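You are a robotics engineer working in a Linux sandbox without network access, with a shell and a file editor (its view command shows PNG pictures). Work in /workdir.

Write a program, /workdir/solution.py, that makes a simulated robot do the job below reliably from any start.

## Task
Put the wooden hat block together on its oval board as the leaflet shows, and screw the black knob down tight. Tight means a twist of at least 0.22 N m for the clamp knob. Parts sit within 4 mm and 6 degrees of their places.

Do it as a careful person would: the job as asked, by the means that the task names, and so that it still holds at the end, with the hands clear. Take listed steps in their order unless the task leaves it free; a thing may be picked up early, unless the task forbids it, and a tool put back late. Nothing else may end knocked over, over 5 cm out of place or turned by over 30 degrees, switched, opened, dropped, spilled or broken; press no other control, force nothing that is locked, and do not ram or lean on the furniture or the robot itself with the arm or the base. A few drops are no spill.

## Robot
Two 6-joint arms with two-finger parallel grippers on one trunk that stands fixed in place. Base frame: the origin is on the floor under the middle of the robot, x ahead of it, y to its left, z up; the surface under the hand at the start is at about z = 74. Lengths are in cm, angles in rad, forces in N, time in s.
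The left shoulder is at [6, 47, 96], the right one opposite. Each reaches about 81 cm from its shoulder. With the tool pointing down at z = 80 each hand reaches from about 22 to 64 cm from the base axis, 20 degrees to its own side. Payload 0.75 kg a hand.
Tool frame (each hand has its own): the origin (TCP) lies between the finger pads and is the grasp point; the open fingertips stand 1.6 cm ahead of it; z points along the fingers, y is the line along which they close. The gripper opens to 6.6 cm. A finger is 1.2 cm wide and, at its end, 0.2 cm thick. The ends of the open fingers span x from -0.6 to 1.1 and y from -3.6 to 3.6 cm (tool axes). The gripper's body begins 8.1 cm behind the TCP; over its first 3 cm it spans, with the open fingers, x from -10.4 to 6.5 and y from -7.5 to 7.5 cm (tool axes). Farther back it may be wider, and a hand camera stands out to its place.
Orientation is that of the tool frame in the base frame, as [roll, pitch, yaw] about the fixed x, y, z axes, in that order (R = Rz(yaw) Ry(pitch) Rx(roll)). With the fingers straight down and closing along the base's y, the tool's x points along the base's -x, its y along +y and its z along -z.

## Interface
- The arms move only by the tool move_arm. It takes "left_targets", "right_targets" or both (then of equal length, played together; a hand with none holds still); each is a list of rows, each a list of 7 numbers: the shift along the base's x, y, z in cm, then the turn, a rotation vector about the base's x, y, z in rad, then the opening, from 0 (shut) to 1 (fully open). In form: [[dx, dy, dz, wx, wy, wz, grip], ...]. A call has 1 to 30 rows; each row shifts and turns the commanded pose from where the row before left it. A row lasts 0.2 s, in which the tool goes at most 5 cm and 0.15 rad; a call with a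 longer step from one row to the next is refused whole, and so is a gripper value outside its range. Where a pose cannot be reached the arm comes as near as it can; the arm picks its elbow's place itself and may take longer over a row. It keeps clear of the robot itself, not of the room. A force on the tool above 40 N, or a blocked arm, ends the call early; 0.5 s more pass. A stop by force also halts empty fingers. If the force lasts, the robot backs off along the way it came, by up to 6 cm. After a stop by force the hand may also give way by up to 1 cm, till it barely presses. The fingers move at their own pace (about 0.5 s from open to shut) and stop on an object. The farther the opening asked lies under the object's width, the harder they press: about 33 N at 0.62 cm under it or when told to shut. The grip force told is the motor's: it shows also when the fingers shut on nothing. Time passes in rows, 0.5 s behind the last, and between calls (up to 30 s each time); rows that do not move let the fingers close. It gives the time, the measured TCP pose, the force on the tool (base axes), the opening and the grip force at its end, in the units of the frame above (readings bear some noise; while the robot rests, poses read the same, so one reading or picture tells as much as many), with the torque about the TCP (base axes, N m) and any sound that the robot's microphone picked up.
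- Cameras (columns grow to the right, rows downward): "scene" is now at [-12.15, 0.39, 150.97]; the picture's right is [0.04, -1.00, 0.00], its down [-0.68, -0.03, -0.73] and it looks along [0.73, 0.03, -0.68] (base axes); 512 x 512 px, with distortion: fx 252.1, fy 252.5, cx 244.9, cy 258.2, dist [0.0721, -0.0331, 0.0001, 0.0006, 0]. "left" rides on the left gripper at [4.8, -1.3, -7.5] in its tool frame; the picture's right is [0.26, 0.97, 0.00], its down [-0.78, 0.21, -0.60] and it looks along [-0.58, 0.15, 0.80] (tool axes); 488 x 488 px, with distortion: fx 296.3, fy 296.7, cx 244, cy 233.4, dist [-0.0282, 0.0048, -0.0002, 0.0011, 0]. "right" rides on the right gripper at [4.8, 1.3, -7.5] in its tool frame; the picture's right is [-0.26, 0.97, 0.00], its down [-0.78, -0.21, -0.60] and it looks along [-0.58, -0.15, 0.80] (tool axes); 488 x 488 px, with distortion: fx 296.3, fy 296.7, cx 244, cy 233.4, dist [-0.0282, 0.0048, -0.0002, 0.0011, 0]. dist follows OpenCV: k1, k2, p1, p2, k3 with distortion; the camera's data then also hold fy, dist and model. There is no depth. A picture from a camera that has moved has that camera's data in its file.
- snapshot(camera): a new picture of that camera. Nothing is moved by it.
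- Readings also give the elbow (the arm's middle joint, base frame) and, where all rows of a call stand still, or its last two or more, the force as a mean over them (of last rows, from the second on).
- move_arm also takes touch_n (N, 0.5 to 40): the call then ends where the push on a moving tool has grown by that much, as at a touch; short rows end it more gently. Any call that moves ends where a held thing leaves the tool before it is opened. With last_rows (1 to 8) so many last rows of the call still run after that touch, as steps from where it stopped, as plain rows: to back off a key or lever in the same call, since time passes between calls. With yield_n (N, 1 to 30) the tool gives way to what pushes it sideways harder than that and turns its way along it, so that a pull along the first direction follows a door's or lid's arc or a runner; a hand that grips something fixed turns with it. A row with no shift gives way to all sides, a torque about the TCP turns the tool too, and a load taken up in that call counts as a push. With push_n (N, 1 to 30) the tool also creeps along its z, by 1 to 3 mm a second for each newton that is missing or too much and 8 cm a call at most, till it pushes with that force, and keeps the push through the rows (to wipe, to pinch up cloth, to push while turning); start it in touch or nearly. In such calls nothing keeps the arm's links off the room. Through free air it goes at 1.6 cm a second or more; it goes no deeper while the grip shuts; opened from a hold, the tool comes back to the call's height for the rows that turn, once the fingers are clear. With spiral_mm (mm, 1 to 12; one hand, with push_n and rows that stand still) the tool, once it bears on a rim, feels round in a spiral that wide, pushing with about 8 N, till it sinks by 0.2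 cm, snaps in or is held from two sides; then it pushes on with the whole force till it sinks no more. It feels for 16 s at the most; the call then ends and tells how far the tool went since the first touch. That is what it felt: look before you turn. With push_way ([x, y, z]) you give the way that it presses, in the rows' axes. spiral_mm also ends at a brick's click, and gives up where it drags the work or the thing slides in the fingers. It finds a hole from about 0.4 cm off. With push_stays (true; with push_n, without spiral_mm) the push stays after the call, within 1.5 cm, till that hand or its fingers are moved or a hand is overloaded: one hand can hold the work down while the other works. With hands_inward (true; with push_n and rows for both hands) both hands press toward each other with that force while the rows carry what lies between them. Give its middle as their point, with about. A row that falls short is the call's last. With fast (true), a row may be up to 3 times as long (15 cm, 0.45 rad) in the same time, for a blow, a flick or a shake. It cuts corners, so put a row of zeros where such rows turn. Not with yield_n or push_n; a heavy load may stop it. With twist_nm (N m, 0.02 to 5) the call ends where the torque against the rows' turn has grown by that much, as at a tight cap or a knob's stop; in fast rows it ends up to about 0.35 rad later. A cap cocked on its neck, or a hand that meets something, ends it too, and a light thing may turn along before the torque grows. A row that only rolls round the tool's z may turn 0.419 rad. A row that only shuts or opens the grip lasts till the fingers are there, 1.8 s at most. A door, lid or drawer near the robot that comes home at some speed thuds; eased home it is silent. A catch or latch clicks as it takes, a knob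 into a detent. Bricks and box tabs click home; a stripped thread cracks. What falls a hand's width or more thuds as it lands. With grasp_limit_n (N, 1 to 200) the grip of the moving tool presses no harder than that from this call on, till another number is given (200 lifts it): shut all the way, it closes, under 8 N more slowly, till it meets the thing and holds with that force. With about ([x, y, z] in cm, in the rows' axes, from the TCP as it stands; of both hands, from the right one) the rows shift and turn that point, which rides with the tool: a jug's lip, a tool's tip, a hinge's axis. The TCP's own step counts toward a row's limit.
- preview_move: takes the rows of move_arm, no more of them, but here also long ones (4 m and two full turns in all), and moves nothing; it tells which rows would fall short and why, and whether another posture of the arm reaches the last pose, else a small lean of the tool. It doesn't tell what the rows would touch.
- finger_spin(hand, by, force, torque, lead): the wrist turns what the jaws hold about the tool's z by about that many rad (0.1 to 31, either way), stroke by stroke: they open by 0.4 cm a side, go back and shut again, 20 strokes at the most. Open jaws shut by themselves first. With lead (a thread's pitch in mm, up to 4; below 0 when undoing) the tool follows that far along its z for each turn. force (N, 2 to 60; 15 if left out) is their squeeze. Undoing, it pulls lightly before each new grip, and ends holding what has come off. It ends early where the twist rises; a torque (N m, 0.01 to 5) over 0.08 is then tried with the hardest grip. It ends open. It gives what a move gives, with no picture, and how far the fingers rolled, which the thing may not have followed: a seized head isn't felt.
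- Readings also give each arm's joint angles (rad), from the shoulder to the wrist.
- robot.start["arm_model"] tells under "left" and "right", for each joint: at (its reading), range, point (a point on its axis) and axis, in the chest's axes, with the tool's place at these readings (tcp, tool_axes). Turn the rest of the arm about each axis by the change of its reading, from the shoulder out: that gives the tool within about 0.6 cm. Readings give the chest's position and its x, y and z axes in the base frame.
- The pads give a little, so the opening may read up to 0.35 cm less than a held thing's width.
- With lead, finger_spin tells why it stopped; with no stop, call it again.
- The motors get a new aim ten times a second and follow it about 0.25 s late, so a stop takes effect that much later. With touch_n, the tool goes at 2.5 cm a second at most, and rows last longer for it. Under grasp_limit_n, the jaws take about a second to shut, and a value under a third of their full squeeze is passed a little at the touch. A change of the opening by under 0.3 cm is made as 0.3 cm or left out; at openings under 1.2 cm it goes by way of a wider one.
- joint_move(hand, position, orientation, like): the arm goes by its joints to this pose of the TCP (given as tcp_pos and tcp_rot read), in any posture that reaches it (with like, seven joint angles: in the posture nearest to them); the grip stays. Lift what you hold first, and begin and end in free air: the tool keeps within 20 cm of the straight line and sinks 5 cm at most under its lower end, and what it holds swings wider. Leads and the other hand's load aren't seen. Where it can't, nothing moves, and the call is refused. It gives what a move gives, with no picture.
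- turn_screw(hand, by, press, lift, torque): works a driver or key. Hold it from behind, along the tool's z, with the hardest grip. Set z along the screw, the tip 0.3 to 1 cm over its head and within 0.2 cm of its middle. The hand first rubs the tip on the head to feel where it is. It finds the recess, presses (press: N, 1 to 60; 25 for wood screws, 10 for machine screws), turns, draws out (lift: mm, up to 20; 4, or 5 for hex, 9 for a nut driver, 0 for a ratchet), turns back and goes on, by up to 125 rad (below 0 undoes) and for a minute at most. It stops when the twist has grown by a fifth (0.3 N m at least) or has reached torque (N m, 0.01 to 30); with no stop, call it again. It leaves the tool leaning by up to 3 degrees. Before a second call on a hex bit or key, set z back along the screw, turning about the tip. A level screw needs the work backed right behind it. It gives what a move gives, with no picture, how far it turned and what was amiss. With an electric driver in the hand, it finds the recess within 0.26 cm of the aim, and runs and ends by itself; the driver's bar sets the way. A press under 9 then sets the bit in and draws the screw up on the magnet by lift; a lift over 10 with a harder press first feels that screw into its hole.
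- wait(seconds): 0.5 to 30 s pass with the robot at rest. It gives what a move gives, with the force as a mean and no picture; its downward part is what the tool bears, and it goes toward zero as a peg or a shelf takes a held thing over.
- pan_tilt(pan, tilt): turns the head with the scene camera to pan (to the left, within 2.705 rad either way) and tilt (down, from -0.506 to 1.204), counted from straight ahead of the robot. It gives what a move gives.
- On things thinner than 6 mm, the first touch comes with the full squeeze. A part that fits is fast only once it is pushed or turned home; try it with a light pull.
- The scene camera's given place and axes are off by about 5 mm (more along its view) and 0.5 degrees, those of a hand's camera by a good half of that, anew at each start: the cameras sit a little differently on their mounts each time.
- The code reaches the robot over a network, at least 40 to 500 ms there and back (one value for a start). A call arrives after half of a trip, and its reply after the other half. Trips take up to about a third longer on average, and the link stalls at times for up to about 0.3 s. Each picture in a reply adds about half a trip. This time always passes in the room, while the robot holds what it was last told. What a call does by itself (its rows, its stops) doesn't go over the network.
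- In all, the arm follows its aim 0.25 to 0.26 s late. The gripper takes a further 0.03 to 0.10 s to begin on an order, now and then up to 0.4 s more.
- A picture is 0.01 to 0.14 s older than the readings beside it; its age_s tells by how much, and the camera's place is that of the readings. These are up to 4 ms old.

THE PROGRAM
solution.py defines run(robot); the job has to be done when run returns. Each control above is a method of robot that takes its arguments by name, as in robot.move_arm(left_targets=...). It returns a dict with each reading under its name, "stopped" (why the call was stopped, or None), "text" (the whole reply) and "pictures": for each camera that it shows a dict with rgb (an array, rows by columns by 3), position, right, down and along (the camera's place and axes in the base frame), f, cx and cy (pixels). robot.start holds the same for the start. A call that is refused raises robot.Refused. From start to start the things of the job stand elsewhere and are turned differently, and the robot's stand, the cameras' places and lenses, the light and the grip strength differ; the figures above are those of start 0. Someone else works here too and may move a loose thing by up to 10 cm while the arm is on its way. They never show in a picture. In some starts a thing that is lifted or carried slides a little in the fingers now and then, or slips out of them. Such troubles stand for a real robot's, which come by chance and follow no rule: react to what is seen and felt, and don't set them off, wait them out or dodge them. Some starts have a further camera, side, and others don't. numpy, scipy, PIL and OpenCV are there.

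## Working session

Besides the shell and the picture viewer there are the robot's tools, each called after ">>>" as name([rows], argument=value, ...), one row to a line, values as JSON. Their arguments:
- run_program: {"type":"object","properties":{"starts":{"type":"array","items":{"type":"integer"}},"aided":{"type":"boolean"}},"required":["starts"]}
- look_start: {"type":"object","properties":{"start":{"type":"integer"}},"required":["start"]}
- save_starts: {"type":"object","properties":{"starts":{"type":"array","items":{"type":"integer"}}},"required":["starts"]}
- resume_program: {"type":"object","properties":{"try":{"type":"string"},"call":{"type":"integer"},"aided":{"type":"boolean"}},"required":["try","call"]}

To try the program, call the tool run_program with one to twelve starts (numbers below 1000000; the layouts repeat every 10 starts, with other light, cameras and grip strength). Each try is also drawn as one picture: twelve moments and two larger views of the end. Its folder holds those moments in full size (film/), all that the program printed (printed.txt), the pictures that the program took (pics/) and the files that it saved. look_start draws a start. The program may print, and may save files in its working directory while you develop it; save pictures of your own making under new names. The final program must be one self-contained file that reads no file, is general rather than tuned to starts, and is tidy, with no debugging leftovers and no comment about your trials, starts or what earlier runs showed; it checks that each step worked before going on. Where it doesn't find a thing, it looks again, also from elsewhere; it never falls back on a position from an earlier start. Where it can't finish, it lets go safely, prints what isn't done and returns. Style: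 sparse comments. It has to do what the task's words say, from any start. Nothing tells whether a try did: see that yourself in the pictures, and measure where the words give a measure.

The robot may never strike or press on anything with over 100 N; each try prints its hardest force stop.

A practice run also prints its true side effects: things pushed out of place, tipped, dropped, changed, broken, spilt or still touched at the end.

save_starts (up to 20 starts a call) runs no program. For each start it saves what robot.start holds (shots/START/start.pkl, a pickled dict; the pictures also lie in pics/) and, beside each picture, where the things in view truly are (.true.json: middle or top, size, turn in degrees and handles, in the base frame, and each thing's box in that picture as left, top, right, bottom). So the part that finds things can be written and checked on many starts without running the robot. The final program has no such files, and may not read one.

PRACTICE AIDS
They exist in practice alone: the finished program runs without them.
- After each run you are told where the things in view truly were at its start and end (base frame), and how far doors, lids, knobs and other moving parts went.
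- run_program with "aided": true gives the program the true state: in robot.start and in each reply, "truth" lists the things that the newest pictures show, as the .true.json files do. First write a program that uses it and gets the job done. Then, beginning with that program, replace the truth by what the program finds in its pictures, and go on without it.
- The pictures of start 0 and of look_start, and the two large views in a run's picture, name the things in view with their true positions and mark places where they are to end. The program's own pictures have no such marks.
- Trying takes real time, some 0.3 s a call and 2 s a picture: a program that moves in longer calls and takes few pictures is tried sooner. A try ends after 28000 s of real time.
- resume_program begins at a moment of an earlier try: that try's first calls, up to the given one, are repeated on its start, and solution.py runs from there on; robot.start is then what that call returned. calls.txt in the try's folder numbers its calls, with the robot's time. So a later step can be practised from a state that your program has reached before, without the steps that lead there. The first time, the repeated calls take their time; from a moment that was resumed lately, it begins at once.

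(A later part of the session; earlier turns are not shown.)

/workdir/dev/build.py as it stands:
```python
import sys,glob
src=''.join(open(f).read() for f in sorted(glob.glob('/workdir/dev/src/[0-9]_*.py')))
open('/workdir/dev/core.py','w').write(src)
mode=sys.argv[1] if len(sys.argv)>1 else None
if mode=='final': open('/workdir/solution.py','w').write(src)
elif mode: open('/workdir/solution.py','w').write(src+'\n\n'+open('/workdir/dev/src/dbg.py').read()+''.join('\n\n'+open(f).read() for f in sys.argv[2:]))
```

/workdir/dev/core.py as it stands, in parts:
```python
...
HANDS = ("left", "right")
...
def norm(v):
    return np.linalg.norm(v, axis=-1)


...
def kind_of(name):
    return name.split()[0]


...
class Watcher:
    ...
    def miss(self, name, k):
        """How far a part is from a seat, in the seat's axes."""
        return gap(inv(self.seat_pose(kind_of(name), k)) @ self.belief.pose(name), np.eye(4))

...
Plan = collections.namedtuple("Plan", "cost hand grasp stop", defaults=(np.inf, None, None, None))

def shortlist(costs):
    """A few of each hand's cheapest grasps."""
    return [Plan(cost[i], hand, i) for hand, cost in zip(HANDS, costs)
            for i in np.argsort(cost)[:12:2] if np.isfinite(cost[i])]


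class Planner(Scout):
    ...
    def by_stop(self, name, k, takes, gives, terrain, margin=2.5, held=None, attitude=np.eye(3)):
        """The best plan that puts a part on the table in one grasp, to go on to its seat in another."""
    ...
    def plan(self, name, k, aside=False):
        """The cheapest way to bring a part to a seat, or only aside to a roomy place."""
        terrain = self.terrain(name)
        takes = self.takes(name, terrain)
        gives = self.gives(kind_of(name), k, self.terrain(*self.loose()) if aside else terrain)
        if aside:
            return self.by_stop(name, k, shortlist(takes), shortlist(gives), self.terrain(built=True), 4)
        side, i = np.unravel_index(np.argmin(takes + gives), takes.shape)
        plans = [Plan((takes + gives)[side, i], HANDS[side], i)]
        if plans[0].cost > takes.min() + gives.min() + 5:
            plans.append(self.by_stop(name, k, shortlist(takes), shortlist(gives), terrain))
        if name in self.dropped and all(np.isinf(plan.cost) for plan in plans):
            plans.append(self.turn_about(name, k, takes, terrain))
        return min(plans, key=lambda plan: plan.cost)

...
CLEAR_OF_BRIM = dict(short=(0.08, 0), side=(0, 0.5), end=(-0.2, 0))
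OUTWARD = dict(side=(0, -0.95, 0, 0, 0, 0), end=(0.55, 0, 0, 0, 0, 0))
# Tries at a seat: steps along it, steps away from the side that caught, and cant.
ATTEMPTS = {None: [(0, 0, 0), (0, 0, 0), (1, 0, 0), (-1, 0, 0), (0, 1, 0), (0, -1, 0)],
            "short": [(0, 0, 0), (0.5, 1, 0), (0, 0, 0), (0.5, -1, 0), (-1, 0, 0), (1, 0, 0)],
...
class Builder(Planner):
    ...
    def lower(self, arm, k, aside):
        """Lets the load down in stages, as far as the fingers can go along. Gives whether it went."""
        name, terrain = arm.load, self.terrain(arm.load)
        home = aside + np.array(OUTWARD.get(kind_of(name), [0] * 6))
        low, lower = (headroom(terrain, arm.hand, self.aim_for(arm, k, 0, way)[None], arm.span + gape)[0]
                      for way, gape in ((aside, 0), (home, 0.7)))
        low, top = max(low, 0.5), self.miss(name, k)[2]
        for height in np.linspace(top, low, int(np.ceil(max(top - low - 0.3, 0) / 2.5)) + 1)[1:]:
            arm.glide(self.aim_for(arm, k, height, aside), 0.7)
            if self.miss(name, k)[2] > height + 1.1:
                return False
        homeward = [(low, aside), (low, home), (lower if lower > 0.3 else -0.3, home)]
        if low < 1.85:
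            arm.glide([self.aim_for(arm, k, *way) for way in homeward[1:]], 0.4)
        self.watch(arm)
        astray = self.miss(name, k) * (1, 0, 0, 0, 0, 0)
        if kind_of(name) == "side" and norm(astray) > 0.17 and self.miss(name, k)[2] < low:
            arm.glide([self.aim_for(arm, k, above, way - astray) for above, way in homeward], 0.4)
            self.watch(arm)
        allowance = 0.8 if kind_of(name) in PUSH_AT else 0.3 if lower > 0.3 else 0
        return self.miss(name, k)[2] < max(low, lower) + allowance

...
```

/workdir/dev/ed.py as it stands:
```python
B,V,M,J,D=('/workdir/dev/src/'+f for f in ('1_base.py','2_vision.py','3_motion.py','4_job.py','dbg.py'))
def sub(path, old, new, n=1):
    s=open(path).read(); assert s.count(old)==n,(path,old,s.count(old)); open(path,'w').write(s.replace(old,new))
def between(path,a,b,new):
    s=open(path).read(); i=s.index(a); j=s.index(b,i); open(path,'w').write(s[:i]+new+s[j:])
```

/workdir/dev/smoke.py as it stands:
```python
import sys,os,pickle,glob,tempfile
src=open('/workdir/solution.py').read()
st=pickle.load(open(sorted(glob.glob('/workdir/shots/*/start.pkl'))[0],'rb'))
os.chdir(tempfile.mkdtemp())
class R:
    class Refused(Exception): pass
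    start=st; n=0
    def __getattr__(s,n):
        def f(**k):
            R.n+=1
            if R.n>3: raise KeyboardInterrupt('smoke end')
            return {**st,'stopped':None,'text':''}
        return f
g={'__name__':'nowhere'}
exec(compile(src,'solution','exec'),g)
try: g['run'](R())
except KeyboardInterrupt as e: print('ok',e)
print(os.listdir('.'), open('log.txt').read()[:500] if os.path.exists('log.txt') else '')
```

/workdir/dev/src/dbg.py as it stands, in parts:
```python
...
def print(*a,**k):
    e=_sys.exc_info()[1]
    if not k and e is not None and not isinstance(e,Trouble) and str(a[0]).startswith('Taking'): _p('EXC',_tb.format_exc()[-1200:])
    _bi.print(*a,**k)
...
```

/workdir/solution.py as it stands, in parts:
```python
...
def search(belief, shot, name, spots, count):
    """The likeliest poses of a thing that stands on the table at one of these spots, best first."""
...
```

```bash
cd /workdir/dev; cat > e2.py <<'EOF'
from ed import *
sub(J,'''OUTWARD = dict(side=(0, -0.95, 0, 0, 0, 0), end=(0.55, 0, 0, 0, 0, 0))
''','''OUTWARD = dict(side=(0, -0.95, 0, 0, 0, 0), end=(0.55, 0, 0, 0, 0, 0))
ALONG_BRIM = dict(side=(1, 0, 0, 0, 0, 0), end=(0, 1, 0, 0, 0, 0))
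''')
sub(J,'''        astray = self.miss(name, k) * (1, 0, 0, 0, 0, 0)
        if kind_of(name) == "side" and norm(astray) > 0.17 and self.miss(name, k)[2] < low:
''','''        astray = self.miss(name, k) * ALONG_BRIM.get(kind_of(name), 0)
        if norm(astray) > 0.17 and self.miss(name, k)[2] < low < 1.85:
''')
sub(J,'''def shortlist(costs):
    """A few of each hand's cheapest grasps."""
    return [Plan(cost[i], hand, i) for hand, cost in zip(HANDS, costs)
            for i in np.argsort(cost)[:12:2] if np.isfinite(cost[i])]
''','''def shortlist(costs, among=12):
    """Every other one of each hand's cheapest grasps."""
    return [Plan(cost[i], hand, i) for hand, cost in zip(HANDS, costs)
            for i in np.argsort(cost)[:among:2] if np.isfinite(cost[i])]
''')
sub(J,'''            plans.append(self.by_stop(name, k, shortlist(takes), shortlist(gives), terrain))
        if name in''','''            plans.append(self.by_stop(name, k, shortlist(takes), shortlist(gives), terrain))
            if all(np.isinf(plan.cost) for plan in plans):
                plans.append(self.by_stop(name, k, shortlist(takes, 60), shortlist(gives, 60), terrain, 1.5))
        if name in''')
EOF
python e2.py; rm e2.py; python build.py; time python mockb.py 63 77 49 | cut -c1-250; (python mock.py 0 1 2 3 4 > /tmp/m1.txt &  python mock.py 5 6 7 8 9 > /tmp/m2.txt; wait); cat /tmp/m1.txt /tmp/m2.txt | cut -c1-220
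```

```text
63 board (49 4)>(56 4 -105) robot 631s cpu 26s OK ['SLIDE [-6. -2.]', 'side 2(65 -31)>(52 -28)', 'end 1(70 21)>(44 22)']
77 board (48 -3)>(40 -6 -160) robot 601s cpu 42s OK ['bar 1(49 28)>(32 13)']
49 board (50 15)>(55 20 -86) robot 779s cpu 34s OK ['end 1(70 32)>(35 13)', 'long 2(36 -21)>(35 -13)', 'short 2(50 -29)>(38 -4)', 'side 2(68 -27)>(41 -7)', 'end 2(65 -5)>(41 4)', 'centre 1(49 -9)>(41 -1)']
0 robot 701s looks 129 cpu 31s OK ['short 2(41 -19)>(38 -13)', 'side 2(52 -21)>(41 -10)', 'end 2(62 -12)>(38 -7)', 'centre 1(41 -42)>(32 -4)', 'l/41 lean 0']
1 robot 559s looks 114 cpu 28s OK ['end 1(64 10)>(44 22)', 'r/16 lean 21']
2 robot 612s looks 114 cpu 21s OK ['end 2(71 -26)>(58 -19)', 'l/41 lean 0']
3 robot 654s looks 124 cpu 30s OK ['side 1(63 35)>(61 40)', 'end 1(70 21)>(44 25)', 'centre 1(54 -43)>(32 -10)', 'l/17 lean 18']
4 robot 543s looks 114 cpu 25s OK ['end 1(58 19)>(52 19)', 'r/16 lean 21']
5 robot 640s looks 129 cpu 33s OK ['end 2(69 6)>(41 -19)', 'side 2(60 -19)>(32 -4)', 'end 1(66 34)>(49 28)', 'centre 1(61 -36)>(32 -7)', 'l/17 lean 15']
6 robot 542s looks 109 cpu 18s OK ['l/41 lean 0']
7 robot 604s looks 119 cpu 21s OK ['short 1(40 25)>(35 13)', 'side 1(59 32)>(32 13)', 'r/16 lean 18']
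8 robot 632s looks 119 cpu 26s OK ['short 2(51 -8)>(35 -4)', 'centre 1(45 -28)>(32 -4)', 'l/41 lean 0']
9 robot 697s looks 129 cpu 31s OK ['long 2(36 -21)>(35 -10)', 'side 2(68 -27)>(35 -7)', 'end 2(65 -5)>(35 1)', 'centre 1(49 -9)>(35 -1)', 'l/41 lean 0']
real	1m43.527s
user	1m41.567s
sys	0m3.103s
```

```bash
cd /workdir/dev; (timeout 540 python mockb.py $(seq 200 211) > /tmp/m1.txt &  timeout 540 python mockb.py $(seq 300 311) > /tmp/m2.txt; wait); cat /tmp/m1.txt /tmp/m2.txt | cut -c1-110; python build.py final; awk 'length>120' ../solution.py; python smoke.py; python -m pyflakes ../solution.py 2>&1 | head
```

```text
200 board (47 10)>(43 3 166) robot 563s cpu 22s OK []
201 board (46 0)>(41 -1 -87) robot 573s cpu 26s OK ['end 1(64 10)>(41 19)']
202 board (42 6)>(46 0 -165) robot 585s cpu 24s OK ['bar 1(54 37)>(49 31)']
203 board (49 4)>(42 7 -98) robot 635s cpu 25s OK ['side 1(63 35)>(61 40)', 'end 1(70 21)>(58 19)']
204 board (46 0)>(51 0 -97) robot 560s cpu 32s OK ['end 1(58 19)>(55 22)']
205 board (50 6)>(45 9 -89) robot 635s cpu 32s OK ['side 2(60 -19)>(32 -10)', 'end 2(69 6)>(47 31)', 'centre 1
206 board (44 8)>(40 8 -85) robot 532s cpu 17s OK []
207 board (48 -3)>(42 -3 178) robot 587s cpu 16s OK []
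208 board (42 15)>(49 12 -96) robot 615s cpu 23s OK ['short 2(51 -8)>(38 -7)', 'centre 1(45 -28)>(32 -4)']
209 board (50 15)>(46 12 -103) robot 644s cpu 29s OK ['end 2(65 -5)>(35 -7)', 'centre 1(49 -9)>(32 -4)']
210 board (47 10)>(54 11 176) robot 728s cpu 36s OK ['SLIDE [-8.  4.]', 'long 2(31 -21)>(32 -7)', 'side 2(52 -
211 board (46 0)>(46 -5 -83) robot 579s cpu 28s OK ['end 1(64 10)>(41 16)']
300 long 1 (32 39)>(33 33 -87) robot 700s cpu 33s OK ['short 2(41 -19)>(38 -13)', 'side 2(52 -21)>(41 -10)', '
301 short 1 (43 28)>(40 32 -179) robot 559s cpu 28s OK ['end 1(64 10)>(44 22)']
302 centre 1 (45 -45)>(53 -45 -40) robot 613s cpu 22s OK ['end 2(71 -26)>(58 -19)']
303 side 1 (63 35)>(62 40 -73) robot 656s cpu 30s OK ['side 1(62 40)>(61 40)', 'end 1(70 21)>(44 25)', 'centre
304 centre 1 (35 -50)>(40 -45 -21) robot 543s cpu 24s OK ['end 1(58 19)>(52 19)']
305 short 2 (45 -25)>(43 -17 -177) robot 637s cpu 33s OK ['end 2(69 6)>(41 -19)', 'side 2(60 -19)>(32 -4)', 'e
306 centre 1 (47 -37)>(50 -33 36) robot 547s cpu 18s OK []
307 knob 1 (49 47)>(44 41 43) robot 604s cpu 20s OK ['short 1(40 25)>(35 13)', 'side 1(59 32)>(32 13)']
308 end 1 (62 25)>(66 19 -63) robot 633s cpu 27s OK ['short 2(51 -8)>(35 -4)', 'centre 1(45 -28)>(32 -4)']
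309 end 1 (70 32)>(66 28 9) robot 692s cpu 32s OK ['long 2(36 -21)>(38 -7)', 'side 2(68 -27)>(35 -7)', 'end 2(
310 long 2 (31 -21)>(31 -15 -83) robot 701s cpu 31s OK ['short 2(41 -19)>(38 -13)', 'side 2(52 -21)>(41 -10)',
311 short 2 (43 -27)>(45 -32 -143) robot 559s cpu 27s OK ['end 1(64 10)>(44 22)']
ok smoke end
[] 
python3.13: No module named pyflakes
```

```bash
cd /workdir/dev; cat src/2_vision.py
```

```text
# ---------------------------------------------------------------- what is believed about the room

RESTING = np.array([1, 1, 0.004, 0.0005, 0.0005, 0.15])
SLACK = np.array([0.06] * 3 + [0.003] * 3)


class Belief:
    """Kalman filter over the arms' offsets, the cameras' mounts and every thing's pose on its carrier."""

    def __init__(self):
        self.slot, self.local, self.carrier, self.joints, self.offsets = {}, {}, {}, {}, {}
        self.P = np.zeros((0, 0))

    def reset(self, name, sigma):
        if name not in self.slot:
            self.slot[name] = len(self.P) + np.arange(len(sigma))
            self.P = np.pad(self.P, (0, len(sigma)))
        i = self.slot[name]
        self.P[i] = self.P[:, i] = 0
        self.P[i, i] = np.square(sigma)

    def add_arm(self, hand, q):
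        """Offsets of the six joints and of the shoulder, and a slack that changes with each move."""
        self.joints[hand], self.offsets[hand] = q, np.zeros(15)
        self.reset(hand, np.r_[0.02, 0.015, 0.015, 0.05, 0.045, 0.05, 1.2, 1.2, 1.2, SLACK])
        self.measure(self.track(hand)[1][:3], np.zeros(3), [0.5] * 3)

    def moved(self, hand, q, loaded):
        keep = np.exp(-norm(q - self.joints[hand]) / 0.4)
        self.joints[hand] = q
        i = self.slot[hand][9:]
        self.offsets[hand][9:] *= keep
        self.P[i] *= keep
        self.P[:, i] *= keep
        self.P[i, i] += (1 - keep ** 2) * (SLACK * (2 if loaded else 1)) ** 2

    def put(self, name, pose, sigma, carrier=None):
        self.local[name], self.carrier[name] = inv(self.pose(carrier)) @ pose, carrier
        self.reset(name, sigma)

    def loosen(self, name, sigma):
        self.P[self.slot[name], self.slot[name]] += np.square(sigma)

    def spread(self, name):
        return np.sqrt(self.P[self.slot[name], self.slot[name]])

    def forget(self, name):
        self.local.pop(name, None)
        self.carrier.pop(name, None)

    def track(self, name):
        """A pose in the base frame, and its motion per element of the state."""
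        J = np.zeros((6, len(self.P)))
        if name is None:
            return np.eye(4), J
        i = self.slot[name]
        if name in HANDS:
            offsets = self.offsets[name]
            T, by_joint = forward(name, self.joints[name] + offsets[:6])
            J[:, i] = np.c_[by_joint, np.eye(6)[:, :3], np.eye(6)]
            return shifted(nudge(T, offsets[9:]), offsets[6:9]), J
        base, J = self.track(self.carrier[name])
        T = base @ self.local[name]
        J[:3] += np.cross(J[3:].T, T[:3, 3] - base[:3, 3]).T
        J[:3, i[:3]] = J[3:, i[3:]] = base[:3, :3]
        return T, J

    def pose(self, name):
        return self.track(name)[0]

    def posed(self, hand, q):
        """The belief as it would be with an arm at other joint readings."""
        belief = copy.copy(self)
        belief.joints = {**self.joints, hand: q}
        return belief

    def solve(self, hand, T):
        """The joint readings at which the tool truly has this pose."""
        offsets = self.offsets[hand]
        return backward(hand, nudge(shifted(T, -offsets[6:9]), -offsets[9:])) - offsets[:6]

    def shift(self, x):
        for hand, offsets in self.offsets.items():
            offsets += x[self.slot[hand]]
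        for name, T in self.local.items():
            self.local[name] = nudge(T, x[self.slot[name]])

    def measure(self, J, miss, sigma):
        gain = np.linalg.solve(J @ self.P @ J.T + np.diag(np.square(sigma)), J @ self.P).T
        self.shift(gain @ miss)
        self.P = self.P - gain @ J @ self.P

    def sighted(self, name, camera, seen):
        """Takes a thing's rough pose in a camera's frame into account, unless it is too far from where it was."""
        for sigma in (0.3, 0.1):
            (T, J), (C, by_camera) = self.track(name), self.track(camera)
            J = J - by_camera
            J[:3] -= np.cross(by_camera[3:].T, T[:3, 3] - C[:3, 3]).T
            miss = gap(C @ seen, T)
            if miss[:2] @ np.linalg.solve(J[:2] @ self.P @ J[:2].T + 0.4 ** 2 * np.eye(2), miss[:2]) > 16:
                raise Trouble(f"the {name} has been moved")
            self.measure(J, miss, sigma * np.array([1, 1, 1, 0.07, 0.07, 0.07]))


# ---------------------------------------------------------------- pictures

class Shot:
    """A picture with its lens, balanced in colour by the green of the table."""

    def __init__(self, picture, camera, gains):
        self.camera = camera + " camera"
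        self.f = np.array([picture["f"], picture.get("fy", picture["f"])])
        self.middle = np.array([picture["cx"], picture["cy"]])
        self.dist = np.asarray(picture.get("dist", np.zeros(5)), float)
        u, _, vt = np.linalg.svd(np.c_[picture["right"], picture["down"], picture["along"]])
        self.given = frame(u @ vt, picture["position"])
        image = cv2.GaussianBlur(np.asarray(picture["rgb"], np.float32), (0, 0), 0.6)
        self.size = np.array(image.shape[1::-1])
        r, g, b = np.log(image + 8).transpose(2, 0, 1)
        table = (g - r > 0.18) & (g - b > 0.06) & (g - b < 0.35) & (g > 4.2)
        if camera not in gains and table.sum() > 8000:
            gains[camera] = np.array([89, 125, 104]) / np.median(image[table], axis=0)
        self.gain = np.float32(gains.get(camera, np.ones(3)))
        self.image = image * self.gain

    def pixels(self, P):
        z = np.maximum(P[..., 2], 0.05)
        x, y = np.clip(P[..., 0] / z, -1.6, 1.6), np.clip(P[..., 1] / z, -1.6, 1.6)
        k1, k2, p1, p2, k3 = self.dist
        r = np.minimum(x * x + y * y, 2.4)
        g = 1 + r * (k1 + r * (k2 + r * k3))
        u = x * g + 2 * p1 * x * y + p2 * (r + 2 * x * x)
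        v = y * g + 2 * p2 * x * y + p1 * (r + 2 * y * y)
        return np.stack([u, v], -1) * self.f + self.middle

    def inside(self, uv, margin):
        return np.all((uv > margin) & (uv < self.size - 1 - margin), axis=-1)

    def silhouette(self, shape, T):
        mask = np.zeros(self.image.shape[:2], np.uint8)
        for _, V, _, _ in shape.solids:
            V = apply(T, V)
            if V[:, 2].max() > 1:
                cv2.fillConvexPoly(mask, cv2.convexHull(self.pixels(V).round().astype(np.int32)), 1)
        return mask


def sample(image, uv, outside=None):
    flat = np.float32(uv).reshape(-1, uv.shape[-2], 2)
    border = dict(borderMode=cv2.BORDER_REPLICATE) if outside is None else dict(borderValue=(outside,) * 4)
    return cv2.remap(image, flat, None, cv2.INTER_LINEAR, **border).reshape(uv.shape[:-1] + image.shape[2:])


def likeness(colours, kind):
    """How well colours suit a kind of thing, from 0 to 1."""
    r, g, b = np.moveaxis(np.log(colours + 8), -1, 0)
    green = g - (r + b) / 2
    if kind == "table":
        return ramp(g - r, 0.05, 0.15) * ramp(g - b, 0.0, 0.06)
    if kind == "hat":
        return ramp(b - r, 0.2, 0.4)
    if kind == "leaflet":
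        return ramp(r, 4.7, 5.0) * ramp(green, 0.14, 0.08) * ramp(r - b, 0.35, 0.2)
    if kind == "knob":
        dark = np.maximum(ramp(green, 0.2, 0.13) * ramp(g, 4.95, 4.65), ramp(g, 4.35, 4.1))
        return dark * ramp(np.abs(r - b), 0.28, 0.18)
    if kind == "bar":
        return ramp(r - g, -0.14, -0.04) * ramp(r - b, -0.04, 0.05) * ramp(g, 4.95, 4.6)
    return ramp(r - b, 0.1, 0.22) * ramp(r - g, -0.15, -0.07)


def hidden(eye, P, shape, grow):
    """Which points a shape hides from an eye, all given in the shape's frame."""
    rays = P - eye
    out = np.zeros(len(P), bool)
    for planes, _, mid, radius in shape.solids:
        t = np.clip(rays @ (mid - eye) / np.sum(rays * rays, 1), 0, 1)
        near = np.nonzero(~out & (norm(eye + rays * t[:, None] - mid) < radius + grow + 0.1))[0]
        if len(near):
            rate = rays[near] @ planes[:, :3].T
            t = (grow - planes[:, :3] @ eye - planes[:, 3]) / np.where(np.abs(rate) < 1e-9, 1e-9, rate)
            out[near] = np.where(rate <= -1e-9, t, 0).max(1).clip(0) < np.where(rate > -1e-9, t, 1).min(1).clip(max=1)
    return out


def outline(shape, eye, spacing):
    """Points along a shape's visible edges: place, direction, way outward, whether on the rim, and tag."""
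    view = eye - shape.A
    front1, front2 = np.sum(view * shape.n1, 1) > 0, np.sum(view * shape.n2, 1) > 0
    k = np.nonzero((front1 != front2) | (shape.crease & front1))[0]
    A, B = shape.A[k], shape.B[k]
    length = norm(np.cross(unit(A - eye), unit(B - eye))) * np.where(shape.tag[k] == PLAIN, 1, 1.5)
    total = np.r_[0, np.cumsum(length)]
    at = np.arange(spacing / 2, total[-1], spacing)
    i = np.searchsorted(total, at) - 1
    P, tangent, k = A[i] + (B - A)[i] * ((at - total[i]) / length[i])[:, None], unit(B - A)[i], k[i]
    out = unit(np.cross(tangent, P - eye))
    out *= np.where(np.sum(out * (shape.n1[k] + shape.n2[k]), 1) < 0, -1, 1)[:, None]
    seen = ~hidden(eye, P, shape, -0.04)
    return P[seen], tangent[seen], out[seen], (front1 != front2)[k][seen], shape.tag[k][seen]


def contour(shot, shape, T, others):
    """The edges that a picture should show of a shape at the pose T in the camera's frame."""
    eye = inv(T)[:3, 3]
    P, tangent, out, rim, tag = outline(shape, eye, min(4.0 / shot.f[0], 0.6 / norm(eye)))
    P, tangent, out = apply(T, P), tangent @ T[:3, :3].T, out @ T[:3, :3].T
    uv = shot.pixels(P)
    keep = shot.inside(uv, 4) & (P[:, 2] > 1.5)
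    for other, pose, grow in others:
        back = inv(pose)
        keep[keep] = ~hidden(back[:3, 3], apply(back, P[keep]), other, grow)
    P, uv, tangent, out = P[keep], uv[keep], tangent[keep], out[keep]
    motion = np.stack([shot.pixels(P + 1e-3 * e) - uv for e in np.eye(3)], -1) * 1e3
    normal = unit(np.einsum("nij,nj->ni", motion, tangent))[:, ::-1] * (1, -1)
    normal *= np.where(np.einsum("ni,nij,nj->n", normal, motion, out) < 0, -1, 1)[:, None]
    return dict(P=P, uv=uv, normal=normal, slope=np.einsum("ni,nij->nj", normal, motion), rim=rim[keep], tag=tag[keep])


def weights(c):
    return np.where(c["tag"] == STEEL, 0.3, np.where(c["rim"] | (c["tag"] == HOLE), 1, 0.4))


def edges_near(shot, c, kind, reach):
    """Per contour point the offsets of the likeliest picture edges along its normal, and their merit."""
    d = np.arange(-reach - 4, reach + 5, dtype=np.float32)
    line = c["uv"][:, None] + d[None, :, None] * c["normal"][:, None]
    along = c["normal"][:, ::-1] * (1, -1) * np.where(c["tag"] == PLAIN, 1.2, 0.6)[:, None]
    profile = sum(sample(shot.image, line + s * along[:, None]) for s in range(-2, 3)) / 5
    step = profile[:, 2:] - profile[:, :-2]
    base = cv2.blur(profile, (7, 1))[:, 1:-1] + 6
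    light = np.sum(step * unit(base), 2)
    power = np.sqrt(light ** 2 + 9 * np.maximum(np.sum(step * step, 2) - light ** 2, 0))
    mid, before, after = power[:, 3:-3], power[:, 2:-4], power[:, 4:-2]
    sharp = np.maximum(mid - 0.7 * np.minimum(power[:, :-6], power[:, 6:]), 0) / (norm(base[:, 3:-3]) + 60)
    merit = ((mid > before) & (mid >= after)) * sharp ** 2 / (sharp ** 2 + 0.06 ** 2)
    if kind in ("finger", "thumb"):
        merit *= likeness(profile[:, 2:-6], "knob") * (1 - 0.9 * likeness(profile[:, 6:-2], "knob"))
    elif kind not in ("knob", "leaflet"):
        inner = np.log(profile[:, 2:-6] + 8)
        merit *= np.where(c["tag"][:, None] == PLAIN, 0.05 + 0.95 * ramp(inner[..., 0] - inner[..., 1], -0.2, -0.08), 1)
    offsets = d[4:-4] + np.clip(0.5 * (before - after) / np.minimum(before - 2 * mid + after, -1e-6), -0.5, 0.5)
    best = np.argsort(-merit, axis=1)[:, :5]
    return np.take_along_axis(offsets, best, 1), np.take_along_axis(merit, best, 1)


def match(offsets, merit, at, sigma):
    """Soft choice among the edges near the expected offset: aim and trust per point."""
    w = merit * np.exp(-0.5 * ((offsets - at[:, None]) / sigma[:, None]) ** 2)
    return (w * w * offsets).sum(1) / ((w * w).sum(1) + 1e-12), w.sum(1) / (w.sum(1) + 0.25)


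def bodies(belief):
    return [name for name in belief.local if kind_of(name) in SHAPES]


def occluders(poses, name, fitted):
    return [(SHAPES[kind_of(other)], pose, -0.03 if other == "board" else 0.12 if other in fitted else 0.25)
            for other, pose in poses.items() if other != name]


def prospect(belief, shot, names):
    """How well a picture through this lens would pin these things down sideways, from 0 to 1."""
    C = belief.pose(shot.camera)
    poses = {name: inv(C) @ belief.pose(name) for name in bodies(belief)}
    contours = [contour(shot, SHAPES[kind_of(name)], poses[name], occluders(poses, name, names)) for name in names]
    S = unit(np.vstack([c["slope"] for c in contours]) @ C[:2, :3].T)
    return min(np.linalg.eigvalsh(S.T @ S)[0] / 15, 1) * min(max(weights(c).sum() for c in contours) / 45, 1)


def in_view(belief, shot, name):
    """The share of a thing that lies in a picture with nothing before it."""
    C, P = belief.pose(shot.camera), apply(belief.pose(name), SHAPES[kind_of(name)].skin)
    free = shot.inside(shot.pixels(apply(inv(C), P)), 4)
    for other in set(bodies(belief)) - {name, "board"}:
        back = inv(belief.pose(other))
        free &= ~hidden(apply(back, C[:3, 3]), apply(back, P), SHAPES[kind_of(other)], 0)
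    return free.mean()


def fit(belief, shot, names, widest=10.0):
    """Fits the things' edges to a picture. Gives the new belief and, per thing, (share of edges found, count)."""
    belief = copy.deepcopy(belief)
    n = len(belief.P)
    P = np.pad(belief.P, (0, 6 * len(names)))
    P[n:, n:] = np.diag(np.tile([0.012] * 3 + [0.001] * 3, len(names)) ** 2)
    prior, total = np.linalg.inv(P), np.zeros(len(P))
    for scales in ((1, 0.7, 0.5, 0.35), (0.3, 0.2, 0.12), (0.06, 0, 0)):
        C, by_camera = belief.track(shot.camera)
        poses = {name: inv(C) @ belief.pose(name) for name in bodies(belief)}
        rows, found, owners, contours = [], [], [], {}
        for i, name in enumerate(names):
            own = slice(n + 6 * i, n + 6 * i + 6)
            T, by_body = belief.track(name)
            c = contour(shot, SHAPES[kind_of(name)], inv(C) @ nudge(T, total[own]), occluders(poses, name, names))
            if kind_of(name) in ("finger", "thumb"):
                c = {key: v[c["rim"] & (apply(inv(poses[name]), c["P"])[:, 2] > -3.3)] for key, v in c.items()}
            if len(c["uv"]) < 6:
                continue
            S, W = c["slope"] @ C[:3, :3].T, apply(C, c["P"])
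            J = np.zeros((len(S), len(P)))
            J[:, own] = np.c_[S, np.cross(W - T[:3, 3], S)]
            J[:, :n] = J[:, own] @ by_body - np.c_[S, np.cross(W - C[:3, 3], S)] @ by_camera
            spread = np.minimum(np.sqrt(np.sum(J @ P * J, 1)), widest)
            found.append(np.c_[(*edges_near(shot, c, kind_of(name), int(5 + 2.5 * scales[0] * spread.max())), spread)])
            rows.append(J)
            owners += [name] * len(J)
            contours[name] = c
        if not rows:
            return belief, {}
        J, found, x = np.vstack(rows), np.vstack(found), np.zeros(len(P))
        for scale in scales:
            sigma = np.hypot(1.0, scale * found[:, 10])
            aim, trust = match(found[:, :5], found[:, 5:10], J @ x, sigma)
            weighted = J.T * (0.4 * trust / sigma ** 2)
            information = weighted @ J + prior
            x = np.linalg.solve(information, weighted @ aim - prior @ total)
        belief.shift(x)
        total += x
    belief.P = np.linalg.inv(information)[:n, :n]
    belief.P = (belief.P + belief.P.T) / 2
    trust = match(found[:, :5], found[:, 5:10], J @ x, np.full(len(J), 0.8))[1]
    shares = {}
    for name, c in contours.items():
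        found = ramp(trust[np.array(owners) == name], 0.2, 0.6)
        shares[name] = (np.average(found, weights=weights(c)), weights(c).sum())
    return belief, shares


def probes(shape, eye):
    """Points just inside, just outside and well inside a shape's rim, for an eye near this one."""
    key = (*np.round(unit(eye - shape.core) / 0.14), np.round(np.log(norm(eye - shape.core)) / 0.3))
    if key not in shape.outlines:
        P, _, out, rim, tag = outline(shape, eye, 0.25 / norm(eye))
        k = np.nonzero(rim & (tag == PLAIN))[0]
        k = k[np.linspace(0, len(k) - 1, 48).astype(int)]
        shape.outlines[key] = np.stack([P[k] + d * out[k] for d in (-0.55, 0.55, -1.3)])
    return shape.outlines[key]


def colour_map(belief, shot, kind, skip, distance, fresh=None):
    """Likeness to a kind, with the log colours. Other known things mask it out, or weigh it by fresh if given."""
    image = cv2.GaussianBlur(shot.image, (0, 0), max(0.4, 0.12 * shot.f[0] / distance))
    glare = 0.85 * (kind in (*PAIRS, "centre")) * ramp(image[..., 0] / shot.gain[0], 236, 250)
    like = cv2.GaussianBlur(np.maximum(likeness(image, kind), glare), (0, 0), max(0.4, 0.25 * shot.f[0] / distance))
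    back, known, masked = inv(belief.pose(shot.camera)), np.zeros(like.shape, bool), np.zeros(like.shape, bool)
    for name in bodies(belief):
        if skip not in (name, belief.carrier[name]):
            area = shot.silhouette(SHAPES[kind_of(name)], back @ belief.pose(name)) > 0
            if fresh is not None and belief.carrier[name] not in HANDS:
                known |= area
            elif name not in ("board", "leaflet", "hat"):
                masked |= area
    like = np.where(masked, -1, like if fresh is None else like * np.where(known, fresh, 1))
    return np.dstack([like, np.log(image + 8)]).astype(np.float32)


def changes(shot, before):
    """How far each pixel differs from an earlier picture of the same view, from 0 to 1."""
    change = cv2.GaussianBlur(np.log((shot.image + 8) / (before.image + 8)), (0, 0), 0.8)
    return ramp(norm(change - np.median(change, (0, 1))), 0.04, 0.2)


def resemblance(colours, uv):
    """How well probes (..., 3, 48, 2) find a thing's colour inside its rim and another outside."""
    inner, outer, deep = np.moveaxis(sample(colours, uv, -1), -3, 0)
    contrast = np.maximum(1 - outer[..., 0], 0.7 * ramp(norm(inner[..., 1:] - outer[..., 1:]), 0.1, 0.5))
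    contrast = np.where(outer[..., 0] < 0, 0.7, contrast)
    score = inner[..., 0] * (0.25 + 0.75 * contrast) * (0.5 + 0.5 * deep[..., 0].clip(0))
    return np.where(inner[..., 0] < 0, 0.4, score).mean(-1)


TURNS = dict(board=(np.pi, 16), long=(2 * np.pi, 48), short=(2 * np.pi, 40), side=(2 * np.pi, 40), end=(2 * np.pi, 20),
             centre=(np.pi, 12), bar=(np.pi, 18), knob=(np.pi, 1), leaflet=(2 * np.pi, 90), hat=(np.pi, 1))


def search(belief, shot, name, spots, count):
    """The likeliest poses of a thing that stands on the table at one of these spots, best first."""
    kind = kind_of(name)
    shape, C = SHAPES[kind], belief.pose(shot.camera)
    back, distance = inv(C), norm(np.r_[spots.mean(0), TABLE] - C[:3, 3])
    colours = colour_map(belief, shot, kind, name, distance)
    span, steps = TURNS[kind]
    turned = frame(about(2, np.arange(steps) * span / steps), UP * (TABLE + FEET * (kind == "board")))
    like = sample(colours, shot.pixels(apply(back, level(spots, TABLE + shape.core[2])))[:, None], -1)[:, 0, 0]
    likely = spots[(like > 0.4) | (kind == "leaflet") | ((like < 0) & (distance < 50))]
    tiles = np.unique(np.floor(likely / min(12, 0.2 * distance)), axis=0, return_inverse=True)[1]
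    scores, poses = [], []
    for tile in np.unique(tiles):
        here = likely[tiles.ravel() == tile]
        centred = shifted(turned, np.r_[here.mean(0), 0])
        P = np.array([apply(back @ T, probes(shape, apply(inv(T), C[:3, 3]))) for T in centred])
        uv = shot.pixels(P)
        motion = np.float32([shot.pixels(P + back[:3, k]) - shot.pixels(P - back[:3, k]) for k in (0, 1)]) / 2
        for part in np.array_split(here, len(here) // 100 + 1):
            score = resemblance(colours, np.float32(uv) + np.tensordot(np.float32(part - here.mean(0)), motion, 1))
            for i, k in zip(*np.nonzero(score > max(0.4, score.max() - 0.2))):
                scores.append(score[i, k])
                poses.append(shifted(turned[k], np.r_[part[i], 0]))
    return distinct(np.array(poses), np.array(scores), count, 2.2, 0.6)


def distinct(poses, scores, count, shift, turn):
    """The best poses that differ by at least this shift or turn."""
    best = []
    while len(scores) and len(best) < count:
        best.append(poses[scores.argmax()])
        change = poses - best[-1]
        apart = (norm(change[:, :3, 3]) > shift) | (norm(change[:, :3, :3]).max(1) > turn)
        scores, poses = scores[apart], poses[apart]
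    return best


def appearance(shot, colours, shape, poses):
    """The colour scores of a shape at many poses in the camera's frame."""
    eyes = -np.einsum("nij,ni->nj", poses[:, :3, :3], poses[:, :3, 3])
    aspects = np.round(unit(eyes - shape.core) / 0.14)
    _, first, which = np.unique(aspects, axis=0, return_index=True, return_inverse=True)
    P = np.array([probes(shape, eye).reshape(-1, 3) for eye in eyes[first]])
    batches = np.array_split(np.arange(len(poses)), len(poses) // 2000 + 1)
    pixels = (shot.pixels(apply(poses[k], P[which.ravel()[k]])).reshape(len(k), 3, -1, 2) for k in batches)
    return np.concatenate([resemblance(colours, uv) for uv in pixels])


def looks_right(belief, shot, name):
    """The colour score of a thing at its believed pose."""
    T = inv(belief.pose(shot.camera)) @ belief.pose(name)
    colours = colour_map(belief, shot, kind_of(name), name, norm(T[:3, 3]))
    return appearance(shot, colours, SHAPES[kind_of(name)], T[None])[0]
```

```bash
cd /workdir; python - <<'EOF'
import ast,re,collections
src=open('solution.py').read(); t=ast.parse(src)
names=[]
for n in ast.walk(t):
    if isinstance(n,(ast.FunctionDef,ast.ClassDef)): names.append(n.name)
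for n in t.body:
    if isinstance(n,ast.Assign):
        for x in ast.walk(n.targets[0]):
            if isinstance(x,ast.Name): names.append(x.id)
print('unused',[n for n in set(names) if len(re.findall(r'\b'+n+r'\b',src))<2])
print([l.strip() for l in src.split('\n') if re.search(r'\bopen\(|pickle|truth|print\(',l)])
print(len([l for l in src.split('\n') if l.strip().startswith('#')]),'comment lines')
EOF
```

```text
unused []
['print(f"Taking it up afresh: {trouble}.")', 'print("Not done: " + "; ".join(open_points) + "." if open_points']
29 comment lines
```

```bash
cd /workdir/dev; cp ../solution.py final_067.py; rm -rf src_067; cp -r src src_067; md5sum ../solution.py
```

```text
010b14905427b9db2eb2a6a37cd3aa0b  ../solution.py
```

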